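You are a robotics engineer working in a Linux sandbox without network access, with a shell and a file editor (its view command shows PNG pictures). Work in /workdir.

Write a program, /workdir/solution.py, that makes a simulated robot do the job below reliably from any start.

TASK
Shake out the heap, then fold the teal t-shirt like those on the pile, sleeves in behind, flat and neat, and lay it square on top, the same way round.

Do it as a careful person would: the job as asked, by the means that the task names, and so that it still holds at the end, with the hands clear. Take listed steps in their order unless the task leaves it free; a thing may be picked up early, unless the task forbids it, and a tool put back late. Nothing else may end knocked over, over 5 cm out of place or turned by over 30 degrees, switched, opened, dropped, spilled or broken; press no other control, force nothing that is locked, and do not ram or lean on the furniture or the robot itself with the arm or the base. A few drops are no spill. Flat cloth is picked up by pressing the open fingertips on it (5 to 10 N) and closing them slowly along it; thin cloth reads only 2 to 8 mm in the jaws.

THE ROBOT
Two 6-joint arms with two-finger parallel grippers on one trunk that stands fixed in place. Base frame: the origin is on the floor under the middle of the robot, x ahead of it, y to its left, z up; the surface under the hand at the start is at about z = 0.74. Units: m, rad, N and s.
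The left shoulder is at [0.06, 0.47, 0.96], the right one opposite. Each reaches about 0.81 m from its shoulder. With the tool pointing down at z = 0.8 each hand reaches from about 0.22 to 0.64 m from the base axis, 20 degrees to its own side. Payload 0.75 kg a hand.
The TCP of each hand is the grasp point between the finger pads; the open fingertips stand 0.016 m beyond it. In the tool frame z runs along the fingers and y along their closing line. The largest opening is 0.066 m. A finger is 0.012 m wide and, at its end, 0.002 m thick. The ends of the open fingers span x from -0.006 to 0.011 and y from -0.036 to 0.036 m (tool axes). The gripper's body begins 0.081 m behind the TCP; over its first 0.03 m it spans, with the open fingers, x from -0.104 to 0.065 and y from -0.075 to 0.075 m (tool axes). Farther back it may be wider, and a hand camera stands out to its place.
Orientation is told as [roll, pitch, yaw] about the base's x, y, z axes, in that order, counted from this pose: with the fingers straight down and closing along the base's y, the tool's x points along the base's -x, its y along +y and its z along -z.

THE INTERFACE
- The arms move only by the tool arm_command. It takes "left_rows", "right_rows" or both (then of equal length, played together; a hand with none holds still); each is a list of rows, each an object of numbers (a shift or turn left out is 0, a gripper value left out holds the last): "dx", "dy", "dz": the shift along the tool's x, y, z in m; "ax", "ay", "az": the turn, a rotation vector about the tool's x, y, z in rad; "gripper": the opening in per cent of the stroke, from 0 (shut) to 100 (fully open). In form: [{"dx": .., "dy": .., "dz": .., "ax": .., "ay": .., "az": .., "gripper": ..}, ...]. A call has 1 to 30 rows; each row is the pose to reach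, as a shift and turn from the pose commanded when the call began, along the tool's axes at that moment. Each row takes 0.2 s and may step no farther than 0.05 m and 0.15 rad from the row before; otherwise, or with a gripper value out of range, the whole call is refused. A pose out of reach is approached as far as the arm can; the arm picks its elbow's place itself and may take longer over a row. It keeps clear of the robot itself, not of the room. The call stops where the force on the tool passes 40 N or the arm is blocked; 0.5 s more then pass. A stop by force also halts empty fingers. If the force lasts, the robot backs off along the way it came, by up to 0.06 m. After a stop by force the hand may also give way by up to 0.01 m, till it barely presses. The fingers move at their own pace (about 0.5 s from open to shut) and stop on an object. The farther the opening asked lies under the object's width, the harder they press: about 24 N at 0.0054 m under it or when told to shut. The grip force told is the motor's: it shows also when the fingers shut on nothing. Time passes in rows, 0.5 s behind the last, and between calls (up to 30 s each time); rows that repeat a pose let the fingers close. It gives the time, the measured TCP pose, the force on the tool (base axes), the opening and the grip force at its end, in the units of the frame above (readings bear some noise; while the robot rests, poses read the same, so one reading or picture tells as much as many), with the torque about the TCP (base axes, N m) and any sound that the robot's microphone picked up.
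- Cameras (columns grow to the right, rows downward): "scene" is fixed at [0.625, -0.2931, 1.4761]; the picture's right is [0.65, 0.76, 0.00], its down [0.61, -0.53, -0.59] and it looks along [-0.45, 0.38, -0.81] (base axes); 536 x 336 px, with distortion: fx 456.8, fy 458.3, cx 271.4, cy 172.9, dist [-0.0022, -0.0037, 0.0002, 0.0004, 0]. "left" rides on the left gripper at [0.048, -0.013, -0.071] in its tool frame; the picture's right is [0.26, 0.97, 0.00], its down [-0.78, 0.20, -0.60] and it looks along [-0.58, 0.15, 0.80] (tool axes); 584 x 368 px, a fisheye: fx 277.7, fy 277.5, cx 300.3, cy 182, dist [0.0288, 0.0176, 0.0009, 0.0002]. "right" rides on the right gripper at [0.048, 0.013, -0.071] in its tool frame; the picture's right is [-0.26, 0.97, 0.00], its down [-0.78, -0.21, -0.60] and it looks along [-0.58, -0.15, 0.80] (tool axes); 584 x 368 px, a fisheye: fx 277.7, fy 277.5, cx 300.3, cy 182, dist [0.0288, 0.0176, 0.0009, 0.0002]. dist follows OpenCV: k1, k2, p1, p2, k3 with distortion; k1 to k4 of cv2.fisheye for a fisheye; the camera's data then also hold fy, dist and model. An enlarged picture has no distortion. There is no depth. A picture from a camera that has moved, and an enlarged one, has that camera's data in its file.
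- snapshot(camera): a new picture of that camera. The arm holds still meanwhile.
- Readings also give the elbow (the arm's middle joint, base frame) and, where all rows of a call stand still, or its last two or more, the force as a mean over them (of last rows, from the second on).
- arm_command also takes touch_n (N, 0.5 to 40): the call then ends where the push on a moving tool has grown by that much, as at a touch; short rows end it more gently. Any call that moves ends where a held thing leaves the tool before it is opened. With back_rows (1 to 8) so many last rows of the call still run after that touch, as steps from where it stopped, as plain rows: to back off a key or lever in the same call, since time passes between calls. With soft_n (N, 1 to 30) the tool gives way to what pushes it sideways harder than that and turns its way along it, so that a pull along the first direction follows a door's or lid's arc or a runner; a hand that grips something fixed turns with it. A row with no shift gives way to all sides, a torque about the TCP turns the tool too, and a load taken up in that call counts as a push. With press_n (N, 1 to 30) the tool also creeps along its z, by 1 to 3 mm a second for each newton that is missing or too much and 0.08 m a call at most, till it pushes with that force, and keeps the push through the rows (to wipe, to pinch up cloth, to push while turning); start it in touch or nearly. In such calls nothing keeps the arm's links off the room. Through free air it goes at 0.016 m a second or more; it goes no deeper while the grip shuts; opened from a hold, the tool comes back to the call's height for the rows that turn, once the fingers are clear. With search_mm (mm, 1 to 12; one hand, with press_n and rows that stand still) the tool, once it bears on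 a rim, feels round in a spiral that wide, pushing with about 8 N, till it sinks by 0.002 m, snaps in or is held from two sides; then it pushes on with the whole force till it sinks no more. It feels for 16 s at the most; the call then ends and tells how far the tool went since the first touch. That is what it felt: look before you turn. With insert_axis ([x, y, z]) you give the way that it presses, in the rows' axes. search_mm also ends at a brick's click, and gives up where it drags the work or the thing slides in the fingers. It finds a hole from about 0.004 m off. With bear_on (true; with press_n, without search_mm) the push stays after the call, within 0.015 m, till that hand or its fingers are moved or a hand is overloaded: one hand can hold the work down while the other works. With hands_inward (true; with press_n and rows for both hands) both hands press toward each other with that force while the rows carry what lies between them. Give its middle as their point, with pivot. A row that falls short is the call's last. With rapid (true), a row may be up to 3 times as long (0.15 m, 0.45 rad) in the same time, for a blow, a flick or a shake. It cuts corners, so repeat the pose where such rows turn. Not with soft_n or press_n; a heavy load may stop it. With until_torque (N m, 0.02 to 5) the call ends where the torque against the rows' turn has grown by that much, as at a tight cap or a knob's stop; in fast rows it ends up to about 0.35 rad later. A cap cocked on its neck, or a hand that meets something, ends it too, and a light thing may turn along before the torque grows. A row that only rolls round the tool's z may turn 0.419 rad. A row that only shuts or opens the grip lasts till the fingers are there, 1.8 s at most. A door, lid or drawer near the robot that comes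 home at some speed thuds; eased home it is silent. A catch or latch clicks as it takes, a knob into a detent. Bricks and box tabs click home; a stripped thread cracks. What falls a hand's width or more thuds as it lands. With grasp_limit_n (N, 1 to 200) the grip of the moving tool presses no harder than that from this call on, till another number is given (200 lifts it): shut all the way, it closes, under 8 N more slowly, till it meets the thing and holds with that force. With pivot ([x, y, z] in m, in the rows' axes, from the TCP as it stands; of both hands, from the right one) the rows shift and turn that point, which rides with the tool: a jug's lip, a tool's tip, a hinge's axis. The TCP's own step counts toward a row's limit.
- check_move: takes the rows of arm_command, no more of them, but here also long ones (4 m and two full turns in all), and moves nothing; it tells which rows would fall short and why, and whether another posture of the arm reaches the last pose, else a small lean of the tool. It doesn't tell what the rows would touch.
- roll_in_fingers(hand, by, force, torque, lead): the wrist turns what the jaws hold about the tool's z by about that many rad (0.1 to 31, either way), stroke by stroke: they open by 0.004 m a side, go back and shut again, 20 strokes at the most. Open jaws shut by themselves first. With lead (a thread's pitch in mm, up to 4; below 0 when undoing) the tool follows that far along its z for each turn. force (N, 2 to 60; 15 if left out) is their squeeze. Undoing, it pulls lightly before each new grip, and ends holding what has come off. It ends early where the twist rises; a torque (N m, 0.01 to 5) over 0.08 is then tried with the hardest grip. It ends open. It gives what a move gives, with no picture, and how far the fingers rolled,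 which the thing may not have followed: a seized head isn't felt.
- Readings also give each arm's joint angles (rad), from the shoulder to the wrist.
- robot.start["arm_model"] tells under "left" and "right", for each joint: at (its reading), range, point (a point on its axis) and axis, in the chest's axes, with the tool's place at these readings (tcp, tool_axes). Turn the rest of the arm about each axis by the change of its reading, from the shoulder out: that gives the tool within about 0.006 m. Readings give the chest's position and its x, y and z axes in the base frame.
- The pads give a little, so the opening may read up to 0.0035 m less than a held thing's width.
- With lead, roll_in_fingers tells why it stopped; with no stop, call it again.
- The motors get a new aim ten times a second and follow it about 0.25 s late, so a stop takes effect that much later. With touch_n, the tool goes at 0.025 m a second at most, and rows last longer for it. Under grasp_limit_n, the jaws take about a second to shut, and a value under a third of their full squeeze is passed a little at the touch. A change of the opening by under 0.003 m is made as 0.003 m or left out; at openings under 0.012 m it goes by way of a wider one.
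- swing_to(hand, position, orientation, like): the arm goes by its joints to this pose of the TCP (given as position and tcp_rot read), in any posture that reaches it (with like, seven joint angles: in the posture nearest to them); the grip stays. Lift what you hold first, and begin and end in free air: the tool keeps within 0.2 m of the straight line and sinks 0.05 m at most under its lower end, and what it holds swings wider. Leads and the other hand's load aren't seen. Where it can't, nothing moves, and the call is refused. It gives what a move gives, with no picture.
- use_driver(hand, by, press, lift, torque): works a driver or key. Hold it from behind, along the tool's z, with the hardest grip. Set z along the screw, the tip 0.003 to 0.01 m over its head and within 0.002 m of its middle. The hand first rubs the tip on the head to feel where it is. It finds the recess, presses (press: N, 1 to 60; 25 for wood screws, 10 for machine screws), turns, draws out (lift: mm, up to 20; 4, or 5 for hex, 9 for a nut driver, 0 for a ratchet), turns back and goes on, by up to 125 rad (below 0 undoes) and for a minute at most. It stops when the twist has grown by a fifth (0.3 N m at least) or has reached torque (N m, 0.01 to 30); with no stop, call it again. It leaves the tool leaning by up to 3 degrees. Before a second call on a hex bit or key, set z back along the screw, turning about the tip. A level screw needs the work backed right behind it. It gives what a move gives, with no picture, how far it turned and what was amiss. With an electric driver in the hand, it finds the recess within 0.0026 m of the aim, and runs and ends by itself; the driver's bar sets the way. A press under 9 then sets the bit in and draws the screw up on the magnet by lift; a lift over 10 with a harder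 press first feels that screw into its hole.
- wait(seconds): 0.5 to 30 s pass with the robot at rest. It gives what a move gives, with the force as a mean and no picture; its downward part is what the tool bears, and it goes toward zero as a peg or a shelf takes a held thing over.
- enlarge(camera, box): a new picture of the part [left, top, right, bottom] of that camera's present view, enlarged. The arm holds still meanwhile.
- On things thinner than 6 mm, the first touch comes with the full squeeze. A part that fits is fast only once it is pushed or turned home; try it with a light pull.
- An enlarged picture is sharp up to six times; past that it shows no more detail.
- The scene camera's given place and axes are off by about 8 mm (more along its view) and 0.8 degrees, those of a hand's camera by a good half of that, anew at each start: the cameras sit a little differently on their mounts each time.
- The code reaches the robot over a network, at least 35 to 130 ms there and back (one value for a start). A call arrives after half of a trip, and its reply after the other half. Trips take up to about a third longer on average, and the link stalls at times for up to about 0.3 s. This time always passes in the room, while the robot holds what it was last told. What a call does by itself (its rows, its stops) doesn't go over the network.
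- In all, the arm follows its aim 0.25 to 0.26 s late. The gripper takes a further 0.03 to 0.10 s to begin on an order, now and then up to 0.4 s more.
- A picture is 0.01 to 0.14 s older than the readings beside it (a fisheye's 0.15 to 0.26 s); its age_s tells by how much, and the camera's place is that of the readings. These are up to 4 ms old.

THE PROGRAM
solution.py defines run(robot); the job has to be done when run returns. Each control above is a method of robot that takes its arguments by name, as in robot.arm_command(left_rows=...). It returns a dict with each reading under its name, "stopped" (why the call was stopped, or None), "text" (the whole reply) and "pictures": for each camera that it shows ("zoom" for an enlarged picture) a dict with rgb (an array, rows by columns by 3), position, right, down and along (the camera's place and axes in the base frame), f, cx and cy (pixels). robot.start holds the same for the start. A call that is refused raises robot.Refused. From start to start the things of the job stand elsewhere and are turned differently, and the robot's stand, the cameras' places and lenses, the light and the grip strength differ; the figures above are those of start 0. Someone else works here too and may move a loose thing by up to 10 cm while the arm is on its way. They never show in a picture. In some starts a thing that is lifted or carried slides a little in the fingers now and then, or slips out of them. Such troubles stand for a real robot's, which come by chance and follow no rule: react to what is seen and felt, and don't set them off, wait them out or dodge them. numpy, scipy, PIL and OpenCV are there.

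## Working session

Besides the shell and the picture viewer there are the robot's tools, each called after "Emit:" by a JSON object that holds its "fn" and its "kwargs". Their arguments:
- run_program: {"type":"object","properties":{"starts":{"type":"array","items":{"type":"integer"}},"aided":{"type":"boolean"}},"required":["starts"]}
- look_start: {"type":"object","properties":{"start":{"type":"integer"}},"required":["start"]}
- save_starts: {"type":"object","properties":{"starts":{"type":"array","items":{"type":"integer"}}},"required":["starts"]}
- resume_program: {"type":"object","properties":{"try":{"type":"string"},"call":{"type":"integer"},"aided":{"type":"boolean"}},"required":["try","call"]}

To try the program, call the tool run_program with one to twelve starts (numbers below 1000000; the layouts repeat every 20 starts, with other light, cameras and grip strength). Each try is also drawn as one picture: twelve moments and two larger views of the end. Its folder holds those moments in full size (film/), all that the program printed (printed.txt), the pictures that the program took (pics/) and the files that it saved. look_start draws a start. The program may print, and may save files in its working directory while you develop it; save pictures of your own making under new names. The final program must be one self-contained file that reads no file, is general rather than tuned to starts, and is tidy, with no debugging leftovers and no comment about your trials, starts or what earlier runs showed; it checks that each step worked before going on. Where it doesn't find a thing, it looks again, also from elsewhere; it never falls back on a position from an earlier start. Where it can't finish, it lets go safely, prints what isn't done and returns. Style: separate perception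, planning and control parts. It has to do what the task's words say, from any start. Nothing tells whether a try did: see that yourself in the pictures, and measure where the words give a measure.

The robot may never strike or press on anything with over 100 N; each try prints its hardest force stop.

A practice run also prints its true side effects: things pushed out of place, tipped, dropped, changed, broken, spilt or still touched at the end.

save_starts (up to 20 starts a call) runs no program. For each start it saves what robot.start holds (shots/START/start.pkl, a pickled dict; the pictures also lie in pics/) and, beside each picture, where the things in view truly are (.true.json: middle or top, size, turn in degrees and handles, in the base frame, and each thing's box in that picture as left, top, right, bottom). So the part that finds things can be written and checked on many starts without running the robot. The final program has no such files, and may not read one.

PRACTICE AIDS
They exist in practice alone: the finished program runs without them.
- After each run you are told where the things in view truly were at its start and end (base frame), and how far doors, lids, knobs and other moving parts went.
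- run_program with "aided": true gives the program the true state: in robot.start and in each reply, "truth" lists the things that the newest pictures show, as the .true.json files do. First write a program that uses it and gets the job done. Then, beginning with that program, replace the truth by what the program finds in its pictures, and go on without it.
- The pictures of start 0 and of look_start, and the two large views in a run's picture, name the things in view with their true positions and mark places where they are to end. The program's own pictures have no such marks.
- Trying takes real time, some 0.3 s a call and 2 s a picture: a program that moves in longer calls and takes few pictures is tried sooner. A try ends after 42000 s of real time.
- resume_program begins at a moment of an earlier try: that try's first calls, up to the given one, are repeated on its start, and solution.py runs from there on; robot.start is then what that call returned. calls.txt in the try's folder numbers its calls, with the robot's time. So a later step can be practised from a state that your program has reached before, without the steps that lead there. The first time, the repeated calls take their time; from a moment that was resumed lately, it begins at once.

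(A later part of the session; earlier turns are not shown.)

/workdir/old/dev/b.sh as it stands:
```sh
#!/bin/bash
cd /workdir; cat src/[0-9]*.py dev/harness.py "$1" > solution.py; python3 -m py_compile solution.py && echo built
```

```bash
cd /workdir && ls && wc -l src/* dev/* && cat dev/b.sh && cat dev/hook.py
```

```text
__pycache__
dev
m.png
m1.png
m16.png
m2.png
old
pics
runs
shots
solution.py
src
start0
   150 src/10_kin.py
   224 src/15_vision.py
   319 src/20_shirt.py
   398 src/30_plan.py
   184 src/40_control.py
   235 src/45_hands.py
   106 src/50_job.py
     2 dev/b.sh
    38 dev/base0.py
    98 dev/cal1.py
    25 dev/choose_cal.py
    23 dev/choose_views.py
   185 dev/e.py
    19 dev/e1.py
     0 dev/fm.pkl
    69 dev/harness.py
    17 dev/hmap.py
    58 dev/hook.py
    31 dev/kin.py
     3 dev/ld.py
   166 dev/lib1.py
    63 dev/mock.py
     2 dev/mon.sh
    11 dev/mont.py
    13 dev/sag.py
    21 dev/sheet.py
     9 dev/show.sh
    23 dev/viz.py
    20 dev/widths.py
  2512 total
#!/bin/bash
cd /workdir; cat src/[0-9]*.py dev/harness.py dev/hook.py $1 > solution.py; python3 -m py_compile solution.py && echo built


# ---- development hooks ----
import resource
JOB=[None]
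def _wrap(cls,name,before=None,after=None):
    f=getattr(cls,name)
    def g(self,*a,**k):
        if before: before(self,*a,**k)
        o=f(self,*a,**k)
        if after: after(self,o,*a,**k)
        return o
    setattr(cls,name,g)
def R(): return JOB[0].body.robot
def r3(x): return np.round(np.array(x,float),3).tolist()
def save_state():
    j=JOB[0]; r=j.body.robot
    pickle.dump({'arms':{h:{k:v for k,v in a.__dict__.items() if k!='linkage'} for h,a in j.body.arms.items()},'clear':j.eyes.clear,'pile':j.eyes.pile and j.eyes.pile.__dict__,
        'job':{k:(v.__dict__ if k=='last' and v else v) for k,v in j.__dict__.items() if k not in('body','eyes','hands')},'keep':KEEP},open(f'state_{r.n}.pkl','wb'))
KEEP={}
def load_job(robot,run,n):
    d=pickle.load(open(f'/workdir/runs/{run}/state_{n}.pkl','rb')); j=Job.__new__(Job); b=j.body=Body.__new__(Body); b.robot=Rec(robot,n); b.arms={h:Arm(h) for h in HANDS}
    for h in HANDS: b.arms[h].__dict__.update(d['arms'][h])
    j.eyes,j.hands=Eyes(b),Hands(b); j.eyes.clear=d['clear']; j.eyes.pile=Block.__new__(Block); j.eyes.pile.__dict__.update(d['pile']); j.__dict__.update(d['job']); KEEP.update(d['keep']); JOB[0]=j
    if j.__dict__.get('last'): l=Lay.__new__(Lay); l.__dict__.update(j.last); j.last=l
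    return j
def _closeup(self,o,views,outline,height,pile=None):
    r=R(); V,c=o; t=r.shirt() or {}; p=self.pile
    pickle.dump(([v.__dict__ for v in V],list(r.things.values()),dict(wide=[v.__dict__ for v in views],outline=outline,height=height,pile=p.__dict__,on_pile=pile is None)),open(f'views_{r.n:03d}.pkl','wb'))
    r.note('LOOK',r.n,'area',c and round(c.area,4),'pile',r3([*p.origin,np.degrees(p.angle),p.length,p.width,p.height]),'truth',[t.get(k) for k in('lies_open','top_z','neck')],[(x['centre'][:2],x['yaw']) for k,x in r.things.items() if k.startswith('folded')],'rss',resource.getrusage(0).ru_maxrss//1024)
    save_state()
_wrap(Eyes,'close_up',after=_closeup)
_wrap(Eyes,'calibrate',after=lambda s,o:R().note('CAL',o,[r3(a.offsets) for a in s.body.arms.values()]))
_wrap(Shirt,'__init__',after=lambda s,o,*a:JOB[0] and R().note('SHIRT flat',s.lies_flat,'hem',s.shows_hem,'yoke',s.shows_yoke,'up',s.face_up,'smooth',s.is_smooth(),'sleeves',r3([s.sleeve_out(k) for k in SIDES]),'score',round(s.yoke.score,2),r3(list(s.yoke.terms.values())),r3(s.yoke.origin),'met',r3(list(s.flat.met.values())),round(s.flat.seams,2),round(s.flat.hem_width,3),r3([*s.flat.origin,s.flat.angle])))
_wrap(Strip,'__init__',after=lambda s,o,*a:JOB[0] and R().note('STRIP',{k:r3(list(v.values())) for k,v in s.edges.items()},r3(list(s.widths.values())),round(s.length,3)))
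_wrap(Hands,'take',before=lambda s,l,m:R().note('LAY',l.hold,{h:r3(p) for h,p in l.points.items()},r3([l.first_angle,l.angle,l.lead,*l.centre]),r3([g[0] for g in l.grips.values()])))
_wrap(Hands,'lay_out',after=lambda s,o,l:R().note('span',round(l.span,3)))
_wrap(Hands,'take_tip',before=lambda s,p,m:R().note('HANG',r3(p)))
_wrap(Hands,'stroke',before=lambda s,l,m:l and R().note('STROKE',l.hand,r3(l.start),r3(l.end),max(h for _,h in l.waypoints)))
_wrap(Hands,'halve',before=lambda s,l,m:R().note('HALVE',l.half))
_wrap(Hands,'clamp',before=lambda s,c:R().note('CLAMP packet',r3([*c.packet.origin,np.degrees(c.packet.angle),c.packet.length,c.packet.width]),'share',c.share,c.toward,c.first_tilt,c.last_tilt,[r3(c.edges[h]) for h in HANDS]))
_wrap(Hands,'pinch',after=lambda s,o,g,*a:R().note('pinched',[(r3(s.body.arms[h].tip()),r3(s.body.arms[h].force),s.body.arms[h].width) for h in g]))
_wrap(Hands,'let_go',before=lambda s:R().note('TROUBLE',traceback.format_exc().strip().split('\n')[-1]))
_wrap(Job,'__init__',after=lambda s,o,r:JOB.__setitem__(0,s))
_wrap(Job,'fold_sides',before=lambda s,sh:KEEP.update(flat=(sh.flat.origin,sh.flat.angle)))
class OutOfTime(Exception): pass
LIMIT=[55*60]
def _limit(s,*a):
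    if time.time()-R().t0>LIMIT[0]: raise OutOfTime()
_wrap(Job,'open_further',before=_limit)
def vary(n): pass
_run=run
def run(robot):
    r=Rec(robot); vary(int(os.getcwd().split('start')[-1].split('_')[0]))
    try: _run(r)
    except OutOfTime: r.note('OUT OF TIME')
    except Exception: r.note('CRASH',traceback.format_exc()); raise
    r.note('END',r.clock,list(r.things.values()))
```

```bash
cd /workdir && cat src/30_plan.py
```

```text
# ======================================================================================
# Planning
# ======================================================================================

TABLE_EDGE = 0.235  # no hand works nearer to the robot than this
HANGS = {"ends": 0.29, "shoulders": 0.375, "hem": 0.415}  # how far the shirt hangs from each hold
OUTER = {"left": 1, "right": -1}  # each hand's own side, as the robot faces


def distance_from_shoulder(hand, point):
    return float(np.linalg.norm(np.asarray(point)[:2] - LINKAGE[hand].shoulder[:2]))


def outward(hand, point):
    return heading(np.asarray(point)[:2] - LINKAGE[hand].shoulder[:2])


def pinch_pose(hand, point, yaw, height=0.0):
    """(yaw, axes) that reach the point with both fingertips level, as near to yaw as can be, or None."""
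    tip, leans = above(point, height), np.arange(0.0, 0.76, 0.05)
    choices = [(abs(turn) + 0.6 * abs(lean), yaw + turn, lean)
               for turn in np.arange(-1.5, 1.51, 0.15) for lean in np.append(leans, -leans[1:14])]
    for _, turned, lean in sorted(choices):
        axes = tool_axes(turned, lean)
        wrist = tip - axes[:, 2] * Linkage.HAND
        if wrist[0] > TABLE_EDGE and LINKAGE[hand].reaches(tip - 0.008 * UP, axes):
            return turned, axes
    return None


def grip_for_turn(hand, start, end, turn):
    """The pinch at start that can be turned and set down at end with the least twist and strain."""
    def cost(grip):
        last = pinch_pose(hand, end, grip[0] + turn) or (outward(hand, end), TOOL_DOWN)
        wrists = np.array([grip[0] - outward(hand, start), last[0] - outward(hand, end)])
        leans = np.arccos(np.clip([-grip[1][2, 2], -last[1][2, 2]], -1, 1))
        return abs(last[0] - grip[0] - turn) + 0.3 * leans.sum() + 0.12 * wrists @ wrists

    grips = (pinch_pose(hand, start, outward(hand, start) + yaw) for yaw in np.arange(-1.8, 1.9, 0.3))
    return min(filter(None, grips), key=cost, default=None)


def can_pinch(hand, point, pile):
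    return (point[0] > TABLE_EDGE + 0.008 and distance_from_shoulder(hand, point) < 0.716
            and pile.clearance(point) > 0.024)


def pinchable_near(hand, point, cloth, pile, within):
    """The spot of cloth nearest to the point that the hand can pinch, or None."""
    spots = cloth.grid.xy[cloth.depth > 0.008][::3]
    spots = np.vstack([point, spots[np.linalg.norm(spots - point, axis=1) < within]])
    return next((spot for spot in spots[np.argsort(np.linalg.norm(spots - point, axis=1))]
                 if can_pinch(hand, spot, pile)), None)


def free_lane(pile):
    """How far to the left the table is free of the pile."""
    return float(np.clip(pile.corners()[:, 1].min() - 0.035, 0.05, 0.15))


def choose_site(pile):
    """Where to spread the shirt, collar to the robot: in reach, clear of the pile, turned like it."""
    left_edge = resample(np.array([[-0.06, -0.18], [-0.113, -0.234], [-0.19, -0.19], [-0.2, -0.16], [-0.43, -0.15]]), 0.01)

    def cost(site):
        reach = max(distance_from_shoulder(hand, site.world([-0.385, -0.05 * OUTER[hand]])) for hand in HANDS)
        room = pile.clearance(site.world(left_edge)).min()
        turn = wrap(site.angle - np.pi)
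        return (30 * max(0, reach - 0.715) + 10 * max(0, 0.028 - room) + reach
                + 0.2 * abs(turn - 0.4 * pile.angle) + 0.5 * turn ** 2)

    return min((Frame((TABLE_EDGE + 0.05 * abs(turn), y), np.pi + turn) for y in np.arange(-0.2, 0.05, 0.005)
                for turn in np.arange(-0.3, 0.31, 0.02)), key=cost)


def facing(points):
    """The heading of one who holds the two points, the left one in the left hand."""
    return wrap(heading(points["left"] - points["right"]) - np.pi / 2)


def line_points(centre, angle, span):
    return {hand: np.asarray(centre) + OUTER[hand] * span / 2 * normal(direction(angle)) for hand in HANDS}


class Lay:
    """A two-handed lay: where to take the shirt, and where the line between the hands comes down.

    The hands end facing angle; they come down forward (lead 1) or backward (lead -1), the shirt trailing.
    """

    def __init__(self, hold, points, centre, angle, lead):
        self.hold, self.points, self.centre, self.angle, self.lead = hold, points, np.array(centre), angle, lead
        self.first_angle = facing(points)
        self.collar = None if hold == "ends" else angle + (0 if (hold, lead) == ("shoulders", 1) else np.pi)
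        self.span = float(np.linalg.norm(points["left"] - points["right"]))
        ends = line_points(centre, angle, self.span)
        self.grips = {hand: grip_for_turn(hand, points[hand], ends[hand], angle - self.first_angle) for hand in HANDS}

    def poses(self, centre, angle, height):
        return {hand: (above(point, height), tool_axes(self.grips[hand][0] + angle - self.first_angle))
                for hand, point in line_points(centre, angle, self.span).items()}

    def lift(self):
        """Waypoints from the table to where the shirt hangs free."""
        start = np.mean(list(self.points.values()), 0)
        hang = np.array([0.43, np.clip(self.centre[1], -0.2, -0.06)])
        angle = float(np.clip(self.angle, -0.6, 0.6))
        top = max(HANGS[self.hold], 0.36) + 0.09
        return [self.poses(start + share * (hang - start), self.first_angle + share * (angle - self.first_angle), height)
                for share, height in ((0.05, 0.06), (0.55, 0.62 * top), (1.0, top))]

    def descent(self):
        """Waypoints that set the free end on the table and roll the shirt out from there."""
        way, hang = self.lead * direction(self.angle), HANGS[self.hold]
        run = hang - 0.035
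        return [self.poses(self.centre - way * back, self.angle, height) for back, height in (
            (run, hang + 0.035), (run, hang - 0.012), (run - 0.06, hang - 0.085), (0.015, 0.03))]

    def landing(self):
        """Where and how each hand sets its grip down."""
        ends = {}
        for hand, point in line_points(self.centre, self.angle, self.span).items():
            yaw = self.grips[hand][0] + self.angle - self.first_angle
            ends[hand] = point, (pinch_pose(hand, point, yaw) or (yaw, tool_axes(yaw)))[1]
        return ends

    def left_at(self):
        """Where the grips come to lie, left and right of the way that the hands came down."""
        return [line_points(self.centre, self.angle, self.span)[hand] for hand in HANDS[::self.lead]]


def share_out(places, left_side, cloth, pile):
    """Gives each hand one of two places (left and right of the shirt's heading), or None if it can't be."""
    points = {hand: pinchable_near(hand, places[SIDES.index(left_side * OUTER[hand])], cloth, pile, 0.025)
              for hand in HANDS}
    if any(point is None for point in points.values()) or abs(facing(points)) > 1.9:
        return None
    return points


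def plan_lay(shirt, pile, last):
    """The lay after the last one that brings the shirt nearer to lying face down at the site, or None."""
    site, cloth, held = choose_site(pile), shirt.cloth, last and last.hold
    angle = wrap(site.angle - np.pi)
    proper = 1 if shirt.face_up else -1  # the side that the left hand holds to lay it out as wanted
    if shirt.hem_is_straight() if held == "hem" else shirt.shows_hem:
        points = share_out(shirt.flat.hem, proper, cloth, pile)
        if points and abs(facing(points)) < 1.2:
            return Lay("hem", points, site.world([-0.415, 0]), angle, 1)
    if not (shirt.lies_flat or (shirt.shows_yoke and held != "shoulders")):
        return None
    if shirt.shows_yoke:
        shoulders = shirt.yoke.shoulders
    else:
        shoulders = [cloth.edge_grip(point) for point in last.left_at()] if held == "shoulders" else shirt.flat.shoulders
    forward, backward = (site.world([-0.4, 0]), angle, 1), (site.world([-0.05, 0]), angle, -1)
    if points := share_out(shoulders, proper, cloth, pile):
        return Lay("shoulders", points, *(forward if shirt.face_up else backward))
    if points := share_out(shoulders, -proper, cloth, pile):
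        if facing(points) < -1.1:
            return Lay("shoulders", points, *(backward if shirt.face_up else forward))
        return Lay("shoulders", points, (0.4, min(free_lane(pile) - 0.05, 0.04)), 1.5, 1)  # to change hands there
    return None


def plan_diagonal(cloth, head, pile):
    """The lay by both ends of a shirt that was drawn out long from its head, or None if it is too short."""
    tail = cloth.farthest_from(head)
    head = cloth.farthest_from(tail)
    points = {hand: pinchable_near(hand, cloth.edge_grip(end), cloth, pile, 0.025)
              for hand, end in zip(HANDS, (tail, head))}
    if np.linalg.norm(tail - head) < 0.38 or any(point is None for point in points.values()):
        return None
    return Lay("ends", points, (0.55, free_lane(pile) - 0.24), 0.0, 1)


def plan_hang(cloth, held, pile):
    """Up to three tips to hang the shirt from, the best first: sharp ones, away from where it was held."""
    tips = list(cloth.tips())
    if len(held) == 1:
        far = np.linalg.norm(cloth.farthest_from(held[0]) - held[0])
        tips.sort(key=lambda tip: np.linalg.norm(tip - held[0]) < far - 0.03)
    tips.sort(key=lambda tip: any(np.linalg.norm(tip - point) < 0.08 for point in held))
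    return [point for point in map(cloth.edge_grip, tips) if can_pinch("right", point, pile)][:3]


class Stroke:
    """One hand pinches the cloth, leads it through (point, height) waypoints and combs it as it lets go."""

    def __init__(self, hand, start, yaw, waypoints, comb):
        self.hand, self.start, self.waypoints, self.comb = hand, start, waypoints, comb
        self.end, self.last = waypoints[-1]
        first = pinch_pose(hand, start, wrap(yaw, np.pi))
        final = first and pinch_pose(hand, self.end, first[0], self.last + 0.01)
        self.axes = final and (first[1], final[1])

    def over(self):
        turn, length = rot_vector(self.axes[0].T @ self.axes[1]), np.linalg.norm(self.end - self.start)
        return [(above(point, height), self.axes[0] @ rot_about(turn * np.linalg.norm(point - self.start) / length))
                for point, height in self.waypoints]

    def off(self):
        way = unit(self.end - self.start)
        return [(above(self.end + way * run, height), self.axes[1]) for run, height in (
            (0.003, self.last - 0.002), (self.comb + 0.005, self.last - 0.003), (self.comb + 0.01, 0.08))]


def low_arc(start, end, top, last):
    """Waypoints that roll an edge over, low above the cloth."""
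    length = np.linalg.norm(end - start)
    return [(start + unit(end - start) * run, height) for run, height in (
        (0.007, 0.02), (min(0.03, 0.25 * length), 0.9 * top), (min(0.065, 0.5 * length), top),
        (length - min(0.04, 0.25 * length), 0.75 * top), (length - 0.005, last))]


def hand_for(side):
    """The hand for a side of the shirt whose collar points to the robot."""
    return "right" if side == 1 else "left"


VARIANT = {"trail_at": 0.122, "trail_top": 0.115, "trail_to": 0.025, "flank_first": True, "cuff": 0.42}


def cuff_grip(cloth, frame, side, pile, slant=0.36):
    """Where to pinch the outermost corner of a sleeve, or None."""
    ahead = frame.local(cloth.outline)[:, 0]
    tips = cloth.outline[(ahead > -0.17) & (ahead < -0.05)]
    tip = tips[np.argmax(frame.local(tips) @ [slant, side])]
    return pinchable_near(hand_for(side), cloth.edge_grip(tip), cloth, pile, 0.03)


def plan_trail(cloth, frame, side, pile):
    """Lifts a shoulder till its sleeve hangs free and brings it down inward: the sleeve trails out straight."""
    at = VARIANT["trail_at"]
    start = pinchable_near(hand_for(side), cloth.edge_grip(frame.world([-0.04 - 0.5 * (at - 0.122), at * side])), cloth, pile, 0.02)
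    if start is None:
        return None
    top, to = VARIANT["trail_top"], VARIANT["trail_to"]
    path = [(-0.06, at - 0.008, 0.03), (-0.09, at - 0.005, top), (-0.075, 0.35 * at + 0.65 * to, 0.55 * top), (-0.06, to, 0.025)]
    return Stroke(hand_for(side), start, frame.angle,
                  [(frame.world([ahead, left * side]), height) for ahead, left, height in path], 0.0)


def plan_pull(cloth, frame, side, pile):
    """Draws a trailed sleeve out to its place by the cuff."""
    start, end = cuff_grip(cloth, frame, side, pile), frame.world([-0.113, 0.22 * side])
    return start is not None and Stroke(hand_for(side), start, frame.angle, low_arc(start, end, 0.035, 0.008), 0.005)


def plan_sleeve(cloth, frame, side, pile):
    """Rolls the shoulder and sleeve of one side onto the back."""
    start = cuff_grip(cloth, frame, side, pile)
    if start is None:
        return None
    ahead, left = frame.local(start)
    end = frame.world([ahead, side * (pile.width + 0.034) - left])
    return Stroke(hand_for(side), start, frame.angle, low_arc(start, end, 0.05, 0.02), 0.025)


def plan_flank(cloth, frame, side, pile):
    """Rolls the lower flank of one side onto the back, as near to the hem as the hand reaches."""
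    for ahead in np.arange(-0.385, -0.3, 0.005):
        left = cloth.edges(frame, ahead - 0.005, ahead + 0.005)[side] - 0.008 * side
        start, end = frame.world([ahead, left]), frame.world([ahead, side * (pile.width + 0.014) - left])
        stroke = Stroke(hand_for(side), start, frame.angle, low_arc(start, end, 0.04, 0.015), 0.006)
        if stroke.axes and distance_from_shoulder(stroke.hand, end) < 0.716:
            return stroke
    return None


class Strip(Frame):
    """The shirt with both sides folded in: its middle line, from the collar, and its widths."""

    PLACES = {"shoulders": (-0.06, -0.11), "middle": (-0.19, -0.25), "hem": (-0.35, -0.4)}

    def __init__(self, cloth, flat):
        self.edges = {name: cloth.edges(flat, *place) for name, place in self.PLACES.items()}
        self.widths = {name: edges[1] - edges[-1] for name, edges in self.edges.items()}
        slope, offset = np.polyfit([np.mean(place) for place in self.PLACES.values()],
                                   [(edges[1] + edges[-1]) / 2 for edges in self.edges.values()], 1)
        ahead = flat.local(cloth.outline)[:, 0]
        super().__init__(flat.world([ahead.max(), offset]), flat.angle + np.arctan(slope))
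        self.length = float(np.ptp(ahead))


class Halving:
    """Both hands lift the shoulders and lay them over on the hem."""

    def __init__(self, cloth, strip):
        self.strip = strip
        edges, turn = cloth.edges(strip, -0.06, -0.04), wrap(strip.angle - np.pi)
        self.half = {hand: abs(edges[-OUTER[hand]]) - 0.014 for hand in HANDS}
        # The wrists lean away from each other, and from the robot's own body.
        self.axes = {hand: tool_axes(-OUTER[hand] * (np.pi / 2 + max(0.2, -OUTER[hand] * turn)), 0.5) for hand in HANDS}

    def poses(self, keys, spread=0.005):
        return {hand: [(above(self.strip.world([-back, -OUTER[hand] * (self.half[hand] + spread)]), height),
                        self.axes[hand]) for back, height in keys] for hand in HANDS}

    def approach(self):
        return self.poses([(0.08, 0.14)], 0.04)

    def grips(self):
        return {hand: (path[0][0][:2], path[0][1]) for hand, path in self.poses([(0.042, 0.0)], 0.0).items()}

    def up(self):
        return self.poses([(0.048, 0.03), (0.05, 0.1), (0.055, 0.2)])

    def over(self):
        return self.poses([(0.14, 0.19), (0.25, 0.12), (0.32, 0.055), (0.345, 0.035)])

    def off(self):
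        return self.poses([(0.348, 0.032), (0.37, 0.03), (0.375, 0.09)])

    def away(self):
        return self.poses([(0.27, 0.2)], 0.1)


def clamp_axes(hand, toward, tilt):
    """Fingers toward a heading, tilted from the vertical, one jaw over the other."""
    return rot_z(toward) @ rot_y(-tilt) @ rot_z(OUTER[hand] * np.pi / 2) @ TOOL_DOWN


class Carry:
    """Both hands clamp the sides of the folded shirt and carry it level onto the pile."""

    OPENING = 0.06

    def __init__(self, cloth, packet, pile):
        self.packet, self.pile = packet, pile
        self.turn = wrap(pile.angle - packet.angle)
        self.toward, self.edges = {"left": -np.pi / 2}, {}
        choices = [(3 * max(0, -0.02 - ahead) + 0.1 * abs(toward - 1.5) + 0.05 * tilt, ahead, toward, tilt)
                   for ahead in (-0.015, -0.03, -0.045, -0.06) for toward in np.arange(0.9, 2.0, 0.15)
                   for tilt in (0.8, 0.9, 1.0)]
        best = None
        for cost, ahead, toward, tilt in sorted(choices):
            self.aim(cloth, ahead, toward, tilt)
            self.share = self.right_reach()
            cost += 8 * (1 - self.share) * np.linalg.norm(pile.origin - packet.origin)
            best = min(best or (np.inf,), (cost, ahead, toward, tilt, self.share))
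        self.aim(cloth, *best[1:4])
        self.share = best[4]

    def aim(self, cloth, ahead, toward, tilt):
        self.toward["right"], self.last_tilt = toward, {"left": 0.85, "right": tilt}
        for hand, place in (("left", -0.3 * ahead - 0.008), ("right", ahead)):
            if (hand, place) not in self.edges:
                self.edges[hand, place] = cloth.edges(self.packet, place - 0.015, place + 0.015)[OUTER[hand]]
            self.edges[hand] = np.array([place, self.edges[hand, place]])
        behind = self.packet.world(self.edges["left"] + [0, 0.125])
        self.first_tilt = {"left": 0.78 if self.pile.clearance(behind) > 0.025 else 0.66, "right": 0.78}

    def jaws(self, hand, inside, height, opening):
        """The pose with the lower fingertip so far inside the edge and so high."""
        toward, tilt = self.toward[hand], self.first_tilt[hand]
        middle = self.edges[hand] + direction(toward) * (inside + opening / 2 * np.cos(tilt))
        return (above(self.packet.world(middle), height + opening / 2 * np.sin(tilt)),
                clamp_axes(hand, self.packet.angle + toward, tilt))

    def pose(self, hand, share, height, tilt=None):
        """The pose of a hand when the shirt has come this share of the way."""
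        frame = Frame(self.packet.origin + share * (self.pile.origin - self.packet.origin),
                      self.packet.angle + share * self.turn)
        held = self.edges[hand] + direction(self.toward[hand]) * 0.008
        return (above(frame.world(held), height),
                clamp_axes(hand, frame.angle + self.toward[hand], tilt or self.last_tilt[hand]))

    def right_reach(self):
        """The share of the way that the right hand can go with its wrist well bent."""
        linkage, reached = LINKAGE["right"], 0.0
        if not linkage.reaches(*self.jaws("right", -0.02, -0.002, self.OPENING)):
            return reached
        for share in np.append(np.arange(0.2, 0.71, 0.1), np.arange(0.74, 1.001, 0.02)):
            poses = [self.pose("right", share, self.pile.height + rise) for rise in (0.02, 0.05)]
            if not all(linkage.reaches(*pose) and linkage.inverse(*pose)[4] > 0.22 for pose in poses):
                break
            reached = share
        return reached

    def together(self):
        top = self.pile.height
        return {hand: [self.pose(hand, 0.0, 0.035, self.first_tilt[hand]), self.pose(hand, 0.06, top + 0.04, 0.85)]
                + [self.pose(hand, share * self.share, top + 0.055) for share in (0.25, 0.6, 0.97)]
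                + [self.pose(hand, self.share, top + 0.024)] for hand in HANDS}

    def alone(self):
        """The left hand draws the shirt the rest of the way."""
        top = self.pile.height
        return [self.pose("left", share, top + rise) for share, rise in (
            (0.8 * self.share + 0.2, 0.05), (1.0, 0.04), (1.0, 0.024))]

    def withdrawal(self, hand, share):
        tip, axes = self.pose(hand, share, self.pile.height + 0.024)
        back = -unit(axes[:, 2] * [1, 1, 0])
        return [(tip + back * run + UP * rise, axes) for run, rise in ((0, 0.004), (0.002, 0.005), (0.04, 0.015), (0.08, 0.07))]
```

```bash
cd /workdir && cat src/45_hands.py src/50_job.py
```

```text
class Eyes:
    """Takes the pictures and keeps track of the pile."""

    POSTURES = np.array([
        [0.70, 0.40, 0.70, 0.10, 1.95, 0.66], [0.23, -0.34, 1.33, 0.37, 1.85, 1.88],
        [0.72, 0.50, 1.16, -0.44, 1.21, 2.50], [0.48, 0.62, 1.00, 0.69, 1.43, -0.11],
        [0.95, 0.30, 1.50, -0.46, 0.90, -0.78], [0.57, 0.27, 1.32, 0.00, 1.30, -2.31],
        [0.34, -0.09, 1.80, -0.38, 0.92, -2.00], [0.10, 0.00, 1.40, 0.00, 1.60, -0.60]])
    OVERLOOK = {"left": np.array([0.475, 0.007, 0.533, 0.739, 1.661, 2.305]),
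                "right": np.array([0.672, -0.041, 0.52, 0.46, 1.763, 2.381])}

    def __init__(self, body):
        self.body, self.clear, self.pile = body, {}, None

    def calibrate(self):
        """Finds how the arms and their cameras truly stand, from views of the table."""
        body, views = self.body, []
        body.travel({hand: parked(hand) for hand in HANDS})
        for hand in HANDS:
            own = []
            for joints in [self.OVERLOOK[hand], *self.POSTURES]:
                body.travel({hand: LINKAGE[hand].forward(joints)}, rest=3)
                own.append(body.picture(hand))
            body.travel({hand: parked(hand)})
            self.clear[hand] = clear_of_fingers(own)
            for view in own:
                view.clear = self.clear[hand]
            views += own
        errors, agreeing = calibrate(views)
        for hand, arm in body.arms.items():
            arm.offsets, arm.mount = errors[hand]
            arm.goal = arm.pose()
        return agreeing

    def overlook(self, swing=0.0):
        """Both hands rise for a view of the whole table; the pile is found anew if it lies free."""
        self.body.travel({hand: LINKAGE[hand].forward(self.OVERLOOK[hand] + [swing, 0, 0, 0, 0, 0]) for hand in HANDS},
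                         {hand: STROKE for hand in HANDS}, rest=2)
        views = [self.body.picture(hand) for hand in HANDS]
        for view in views:
            view.clear = self.clear[view.hand]
        self.pile = find_pile(views, self.pile) or self.pile
        return views

    def close_up(self, views, outline, height, pile=None):
        """Enlarged views of what lies within the outline, and the cloth that they show."""
        low, high = outline.min(0) - 0.025, outline.max(0) + 0.025
        corners = np.array([above((x, y), height) for x in (low[0], high[0]) for y in (low[1], high[1])])
        enlarged = [self.body.picture(view.hand, view.box_around(corners)) for view in views]
        for close, wide in zip(enlarged, views):
            close.share_clear(wide)
        return enlarged, find_cloth(enlarged, Grid((low[0], high[0]), (low[1], high[1]), 0.001), height, pile)

    def look(self, height=0.004):
        """Close views of the shirt and the cloth in them; looks from elsewhere if it doesn't show."""
        for swing in (0.0, 0.25, -0.25):
            views = self.overlook(swing)
            rough = self.pile and find_cloth(views, TABLE, height, self.pile)
            if rough:
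                views, cloth = self.close_up(views, rough.outline, height, self.pile)
                if cloth:
                    return views, cloth
        raise Trouble("the shirt or the pile is not to be seen")


def parked(hand):
    return np.array([0.3, 0.45 * OUTER[hand], 1.12]), tool_axes(0.0)


class Hands:
    """Handles cloth."""

    SQUEEZE, PRESS = 25, 8.0  # N
    OPENING, EMPTY, THIN = 0.033, 0.0007, 0.0052  # jaw widths: before a pinch, on nothing, on one tip of the shirt

    def __init__(self, body):
        self.body = body

    def empty(self, hands):
        return [hand for hand in hands if self.body.arms[hand].width < self.EMPTY]

    def check_held(self, hands):
        if self.empty(hands):
            raise Trouble("the cloth is not in the fingers")

    def touch_down(self, grips, thickness):
        """Lowers the fingertips at their (point, axes) till each bears on the cloth with some newtons."""
        gives = {hand: LINKAGE[hand].give(point) for hand, (point, _) in grips.items()}
        heights = {hand: thickness - 5 * give for hand, give in gives.items()}
        for _ in range(4):
            self.body.move({hand: [(above(grips[hand][0], height), grips[hand][1])] for hand, height in heights.items()}, 0.15)
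            missing = {hand: self.PRESS - self.body.arms[hand].force[2] for hand in heights}
            heights = {hand: height - min(0.001 + missing[hand] * gives[hand], 0.009)
                       for hand, height in heights.items() if missing[hand] > 3.5}
            if not heights:
                return

    def pinch(self, grips, middle, thickness=0.003):
        """Presses the open fingertips on the cloth and shuts them slowly; a hand that misses tries nearer the middle."""
        for _ in range(3):
            self.body.travel({hand: (above(point, 0.06), axes) for hand, (point, axes) in grips.items()},
                             {hand: self.OPENING for hand in grips})
            self.touch_down(grips, thickness)
            self.body.grip(grips, 0.0, grasp_limit_n=self.SQUEEZE)
            grips = {hand: (grips[hand][0] + 0.007 * unit(middle - grips[hand][0]), grips[hand][1])
                     for hand in self.empty(grips)}
            if not grips:
                return
        raise Trouble("the cloth could not be pinched")

    def open_on_table(self, hands):
        """Undoes a pinch: the fingertips open along the table and smooth out the pleat."""
        poses = {hand: self.body.arms[hand].goal for hand in hands}
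        self.body.play_gripping({hand: [(tip - 0.0011 * UP * (row % 2), axes) for row in range(1, 5)]
                                 for hand, (tip, axes) in poses.items()}, np.linspace(0.01, self.OPENING + 0.003, 4))
        self.body.move({hand: [(above(tip, 0.08), axes)] for hand, (tip, axes) in poses.items()})

    def set_down(self, grips):
        self.touch_down(grips, 0.002)
        self.open_on_table(grips)

    def shake(self, hands, stroke, times):
        poses = {}
        for hand in hands:
            tip, axes = self.body.arms[hand].goal
            poses[hand] = [(tip - UP * drop, LINKAGE[hand].lean_to_reach(tip - UP * drop, axes))
                           for drop in [stroke, stroke, 0, 0] * times]
        self.body.play(poses, rapid=True)

    def stretch(self, most):
        """Draws the hands apart till the cloth between them is taut; gives their distance."""
        arms = self.body.arms
        apart = unit((arms["left"].goal[0] - arms["right"].goal[0]) * [1, 1, 0])
        self.body.play({hand: [(arm.goal[0] + 0.008 * OUTER[hand] * apart, arm.goal[1])] * 2
                        for hand, arm in arms.items()})
        self.body.send({hand: [row_between(arm.command, (arm.command[0] + OUTER[hand] * apart * way, arm.command[1]))
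                               for way in np.linspace(0, most / 2, 5)[1:]] for hand, arm in arms.items()}, touch_n=4)
        for arm in arms.values():
            arm.guess_command()
        self.check_held(HANDS)
        return float(np.linalg.norm(arms["left"].tip() - arms["right"].tip()))

    def take_tip(self, points, middle):
        """The right hand pinches the first of the points where the cloth is thin, else the last."""
        for point in points:
            self.pinch({"right": (point, pinch_pose("right", point, outward("right", point))[1])}, middle, 0.005)
            if self.body.arms["right"].width < self.THIN or point is points[-1]:
                return
            self.open_on_table(["right"])

    def hang_out(self):
        """The right hand lifts what it holds, shakes it and draws it out long; gives where it lets go."""
        def pose(x, y, height):
            return above((x, y), height), tool_axes(outward("right", (x, y)))

        start, end = self.body.arms["right"].goal[0][:2], np.array([0.42, -0.505])
        self.body.move({"right": [pose(*(start + [0.42, -0.1]) / 2, 0.3), pose(0.42, -0.1, 0.66)]}, 0.4)
        self.shake(["right"], 0.1, 2)
        self.check_held(["right"])
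        self.body.move({"right": [pose(0.42, 0.0, 0.56), pose(0.42, -0.28, 0.23), pose(0.42, -0.5, 0.025)]}, 0.3)
        self.set_down({"right": (end, pose(*end, 0)[1])})
        return end

    def take(self, lay, middle):
        self.pinch({hand: (point, lay.grips[hand][1]) for hand, point in lay.points.items()}, middle)

    def lay_out(self, lay):
        """Both hands lift what they hold, stretch and shake it and lay it out."""
        def follow(waypoints, speed, rest=0):
            self.body.move({hand: [poses[hand] for poses in waypoints] for hand in HANDS}, speed, rest=rest)

        lay.span = min(lay.span, 0.42 if lay.hold == "ends" else 0.23)
        follow(lay.lift(), 0.35, rest=1)
        lay.span = self.stretch(0.14 if lay.hold == "ends" else 0.08) - 0.005
        self.shake(HANDS, 0.07, 1 if lay.hold == "hem" else 2)
        follow(lay.descent(), 0.3)
        self.check_held(HANDS)
        self.set_down(lay.landing())

    def stroke(self, stroke, middle):
        if not (stroke and stroke.axes):
            raise Trouble("a side of the shirt is out of reach")
        hand = stroke.hand
        self.pinch({hand: (stroke.start, stroke.axes[0])}, middle)
        self.body.move({hand: stroke.over()}, 0.15, rest=1)
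        self.check_held([hand])
        self.body.move({hand: stroke.off()}, 0.08, {hand: 0.025})
        self.body.travel({hand: (above((0.4, 0.3 * OUTER[hand]), 0.21), tool_axes(0.0))})

    def halve(self, halving, middle):
        self.body.travel({hand: path[0] for hand, path in halving.approach().items()})
        self.pinch(halving.grips(), middle, 0.011)
        self.body.move(halving.up(), 0.15, rest=1)
        self.body.move(halving.over(), 0.15, rest=1)
        self.check_held(HANDS)
        self.body.move(halving.off(), 0.08, {hand: 0.025 for hand in HANDS})
        self.body.travel({hand: path[0] for hand, path in halving.away().items()})

    def clamp(self, carry):
        """Slides the lower fingers under the folded shirt's sides and shuts the upper ones on it."""
        wide = carry.OPENING
        self.body.travel({hand: carry.jaws(hand, -0.02, 0.07, wide) for hand in HANDS}, {hand: wide for hand in HANDS})
        self.body.move({hand: [carry.jaws(hand, inside, -0.002, wide) for inside in (-0.02, 0.008)] for hand in HANDS}, 0.1)
        widths = [0.048, 0.036, 0.024, 0.012]
        self.body.play_gripping({hand: [carry.jaws(hand, 0.008, -0.001, width) for width in widths + widths[-1:]]
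                                 for hand in HANDS}, widths + [0.0])
        self.check_held(HANDS)

    def carry(self, carry):
        self.body.move(carry.together(), 0.12, rest=1)
        self.check_held(HANDS)
        if carry.share < 0.99:
            self.body.move({"right": carry.withdrawal("right", carry.share)}, 0.08, {"right": 0.04})
            self.body.move({"left": carry.alone()}, 0.12, rest=1)
        hands = ["left"] if carry.share < 0.99 else HANDS
        self.body.move({hand: carry.withdrawal(hand, 1.0) for hand in hands}, 0.08, {hand: 0.04 for hand in hands})

    def let_go(self):
        """Lowers whatever is held to the table, opens the fingers and lifts them clear."""
        arms = self.body.arms
        for arm in arms.values():
            arm.guess_command()
        holding = [hand for hand, arm in arms.items() if self.EMPTY < arm.width < 0.02 and arm.tip()[2] > TABLE_Z + 0.12]
        if holding:
            middle = np.mean([arms[hand].tip() for hand in holding], 0)
            shift = above((0.45, -0.12), 0.1) - middle
            with contextlib.suppress(Trouble):
                if len(holding) == 1:
                    self.body.travel({hand: parked(hand) for hand in HANDS if hand not in holding})
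                self.body.move({hand: [(arms[hand].tip() + shift, None)] for hand in holding})
        self.body.grip(HANDS, 0.04)
        with contextlib.suppress(Trouble):
            self.body.move({hand: [(arm.tip() + 0.08 * UP, None)] for hand, arm in arms.items()})


# ======================================================================================
# The job
# ======================================================================================

class Job:
    def __init__(self, robot):
        self.body = Body(robot)
        self.eyes, self.hands = Eyes(self.body), Hands(self.body)
        self.held = []  # where the hands last let the shirt go
        self.hangs = 0  # how often in a row it hung from one hand
        self.lays = []  # the holds of the two-handed lays tried since then
        self.last = None  # the lay that left the shirt as it lies

    def hang(self, cloth):
        points = plan_hang(cloth, self.held, self.eyes.pile)
        self.held, self.lays, self.last = [], [], None
        if not points:
            raise Trouble("the shirt is out of reach")
        self.hands.take_tip(points, cloth.centre)
        self.held = [self.hands.hang_out()]
        self.hangs += 1

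    def lay(self, lay, cloth):
        self.lays.append(lay.hold)
        self.hands.take(lay, cloth.centre)
        self.held, self.hangs, self.last = [], 0, None
        self.hands.lay_out(lay)
        self.held, self.last = lay.left_at(), lay

    def open_further(self, shirt):
        """One more lay or shake, as the way the shirt lies allows."""
        lay = None
        if (self.hangs or self.lays) and len(self.lays) < 9:
            lay = plan_lay(shirt, self.eyes.pile, self.last)
            if lay is None and self.hangs >= 2 and len(self.held) == 1:
                lay = plan_diagonal(shirt.cloth, self.held[0], self.eyes.pile)
        if lay and all(lay.grips.values()):
            self.lay(lay, shirt.cloth)
        else:
            self.hang(shirt.cloth)

    def look(self):
        return Shirt(*self.eyes.look(), self.last and self.last.collar)

    def spread(self):
        """Shakes the shirt out and lays it face down, collar to the robot; gives the look at it."""
        for _ in range(30):
            shirt = self.look()
            if self.last and self.last.hold == "hem" and shirt.is_smooth(strict=self.lays.count("hem") < 2):
                return shirt
            try:
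                self.open_further(shirt)
            except Trouble:
                self.hands.let_go()
        raise Trouble("the shirt does not lie flat")

    def work_sides(self, plan, cloth, frame, sides=SIDES):
        for side in sides:
            self.hands.stroke(plan(cloth, frame, side, self.eyes.pile), cloth.centre)

    def straighten_sleeves(self, shirt):
        """Draws out the sleeves that lie curled up; gives a new look at the shirt."""
        for _ in range(2):
            curled = [side for side in SIDES if shirt.sleeve_out(side) < 0.8]
            if not curled:
                break
            self.work_sides(plan_trail, shirt.cloth, shirt.flat, curled)
            self.work_sides(plan_pull, self.eyes.look(0.006)[1], shirt.flat, curled)
            shirt = self.look()
        return shirt

    def fold_sides(self, shirt):
        """Folds the flanks and the sleeves onto the back; gives the cloth and the strip that it forms."""
        cloth = shirt.cloth
        for plan in (plan_flank, plan_sleeve) if VARIANT["flank_first"] else (plan_sleeve, plan_flank):
            self.work_sides(plan, cloth, shirt.flat)
            cloth = self.eyes.look(0.008)[1]
        return cloth, Strip(cloth, shirt.flat)

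    def fold_in_half(self, cloth, strip):
        self.hands.halve(Halving(cloth, strip), cloth.centre)
        cloth = self.eyes.look(0.02)[1]
        return cloth, cloth.as_block(-strip.axes[0])

    def stack(self, cloth, packet):
        carry = Carry(cloth, packet, self.eyes.pile)
        self.hands.clamp(carry)
        self.hands.carry(carry)
        pile = self.eyes.pile
        views = self.eyes.overlook()
        self.eyes.close_up(views, pile.corners(0.04), pile.height + 0.02)

    def do(self):
        self.eyes.calibrate()
        self.stack(*self.fold_in_half(*self.fold_sides(self.straighten_sleeves(self.spread()))))


def run(robot):
    job = Job(robot)
    try:
        job.do()
    except Trouble as trouble:
        job.hands.let_go()
        print(f"Not done: {trouble}.")
```

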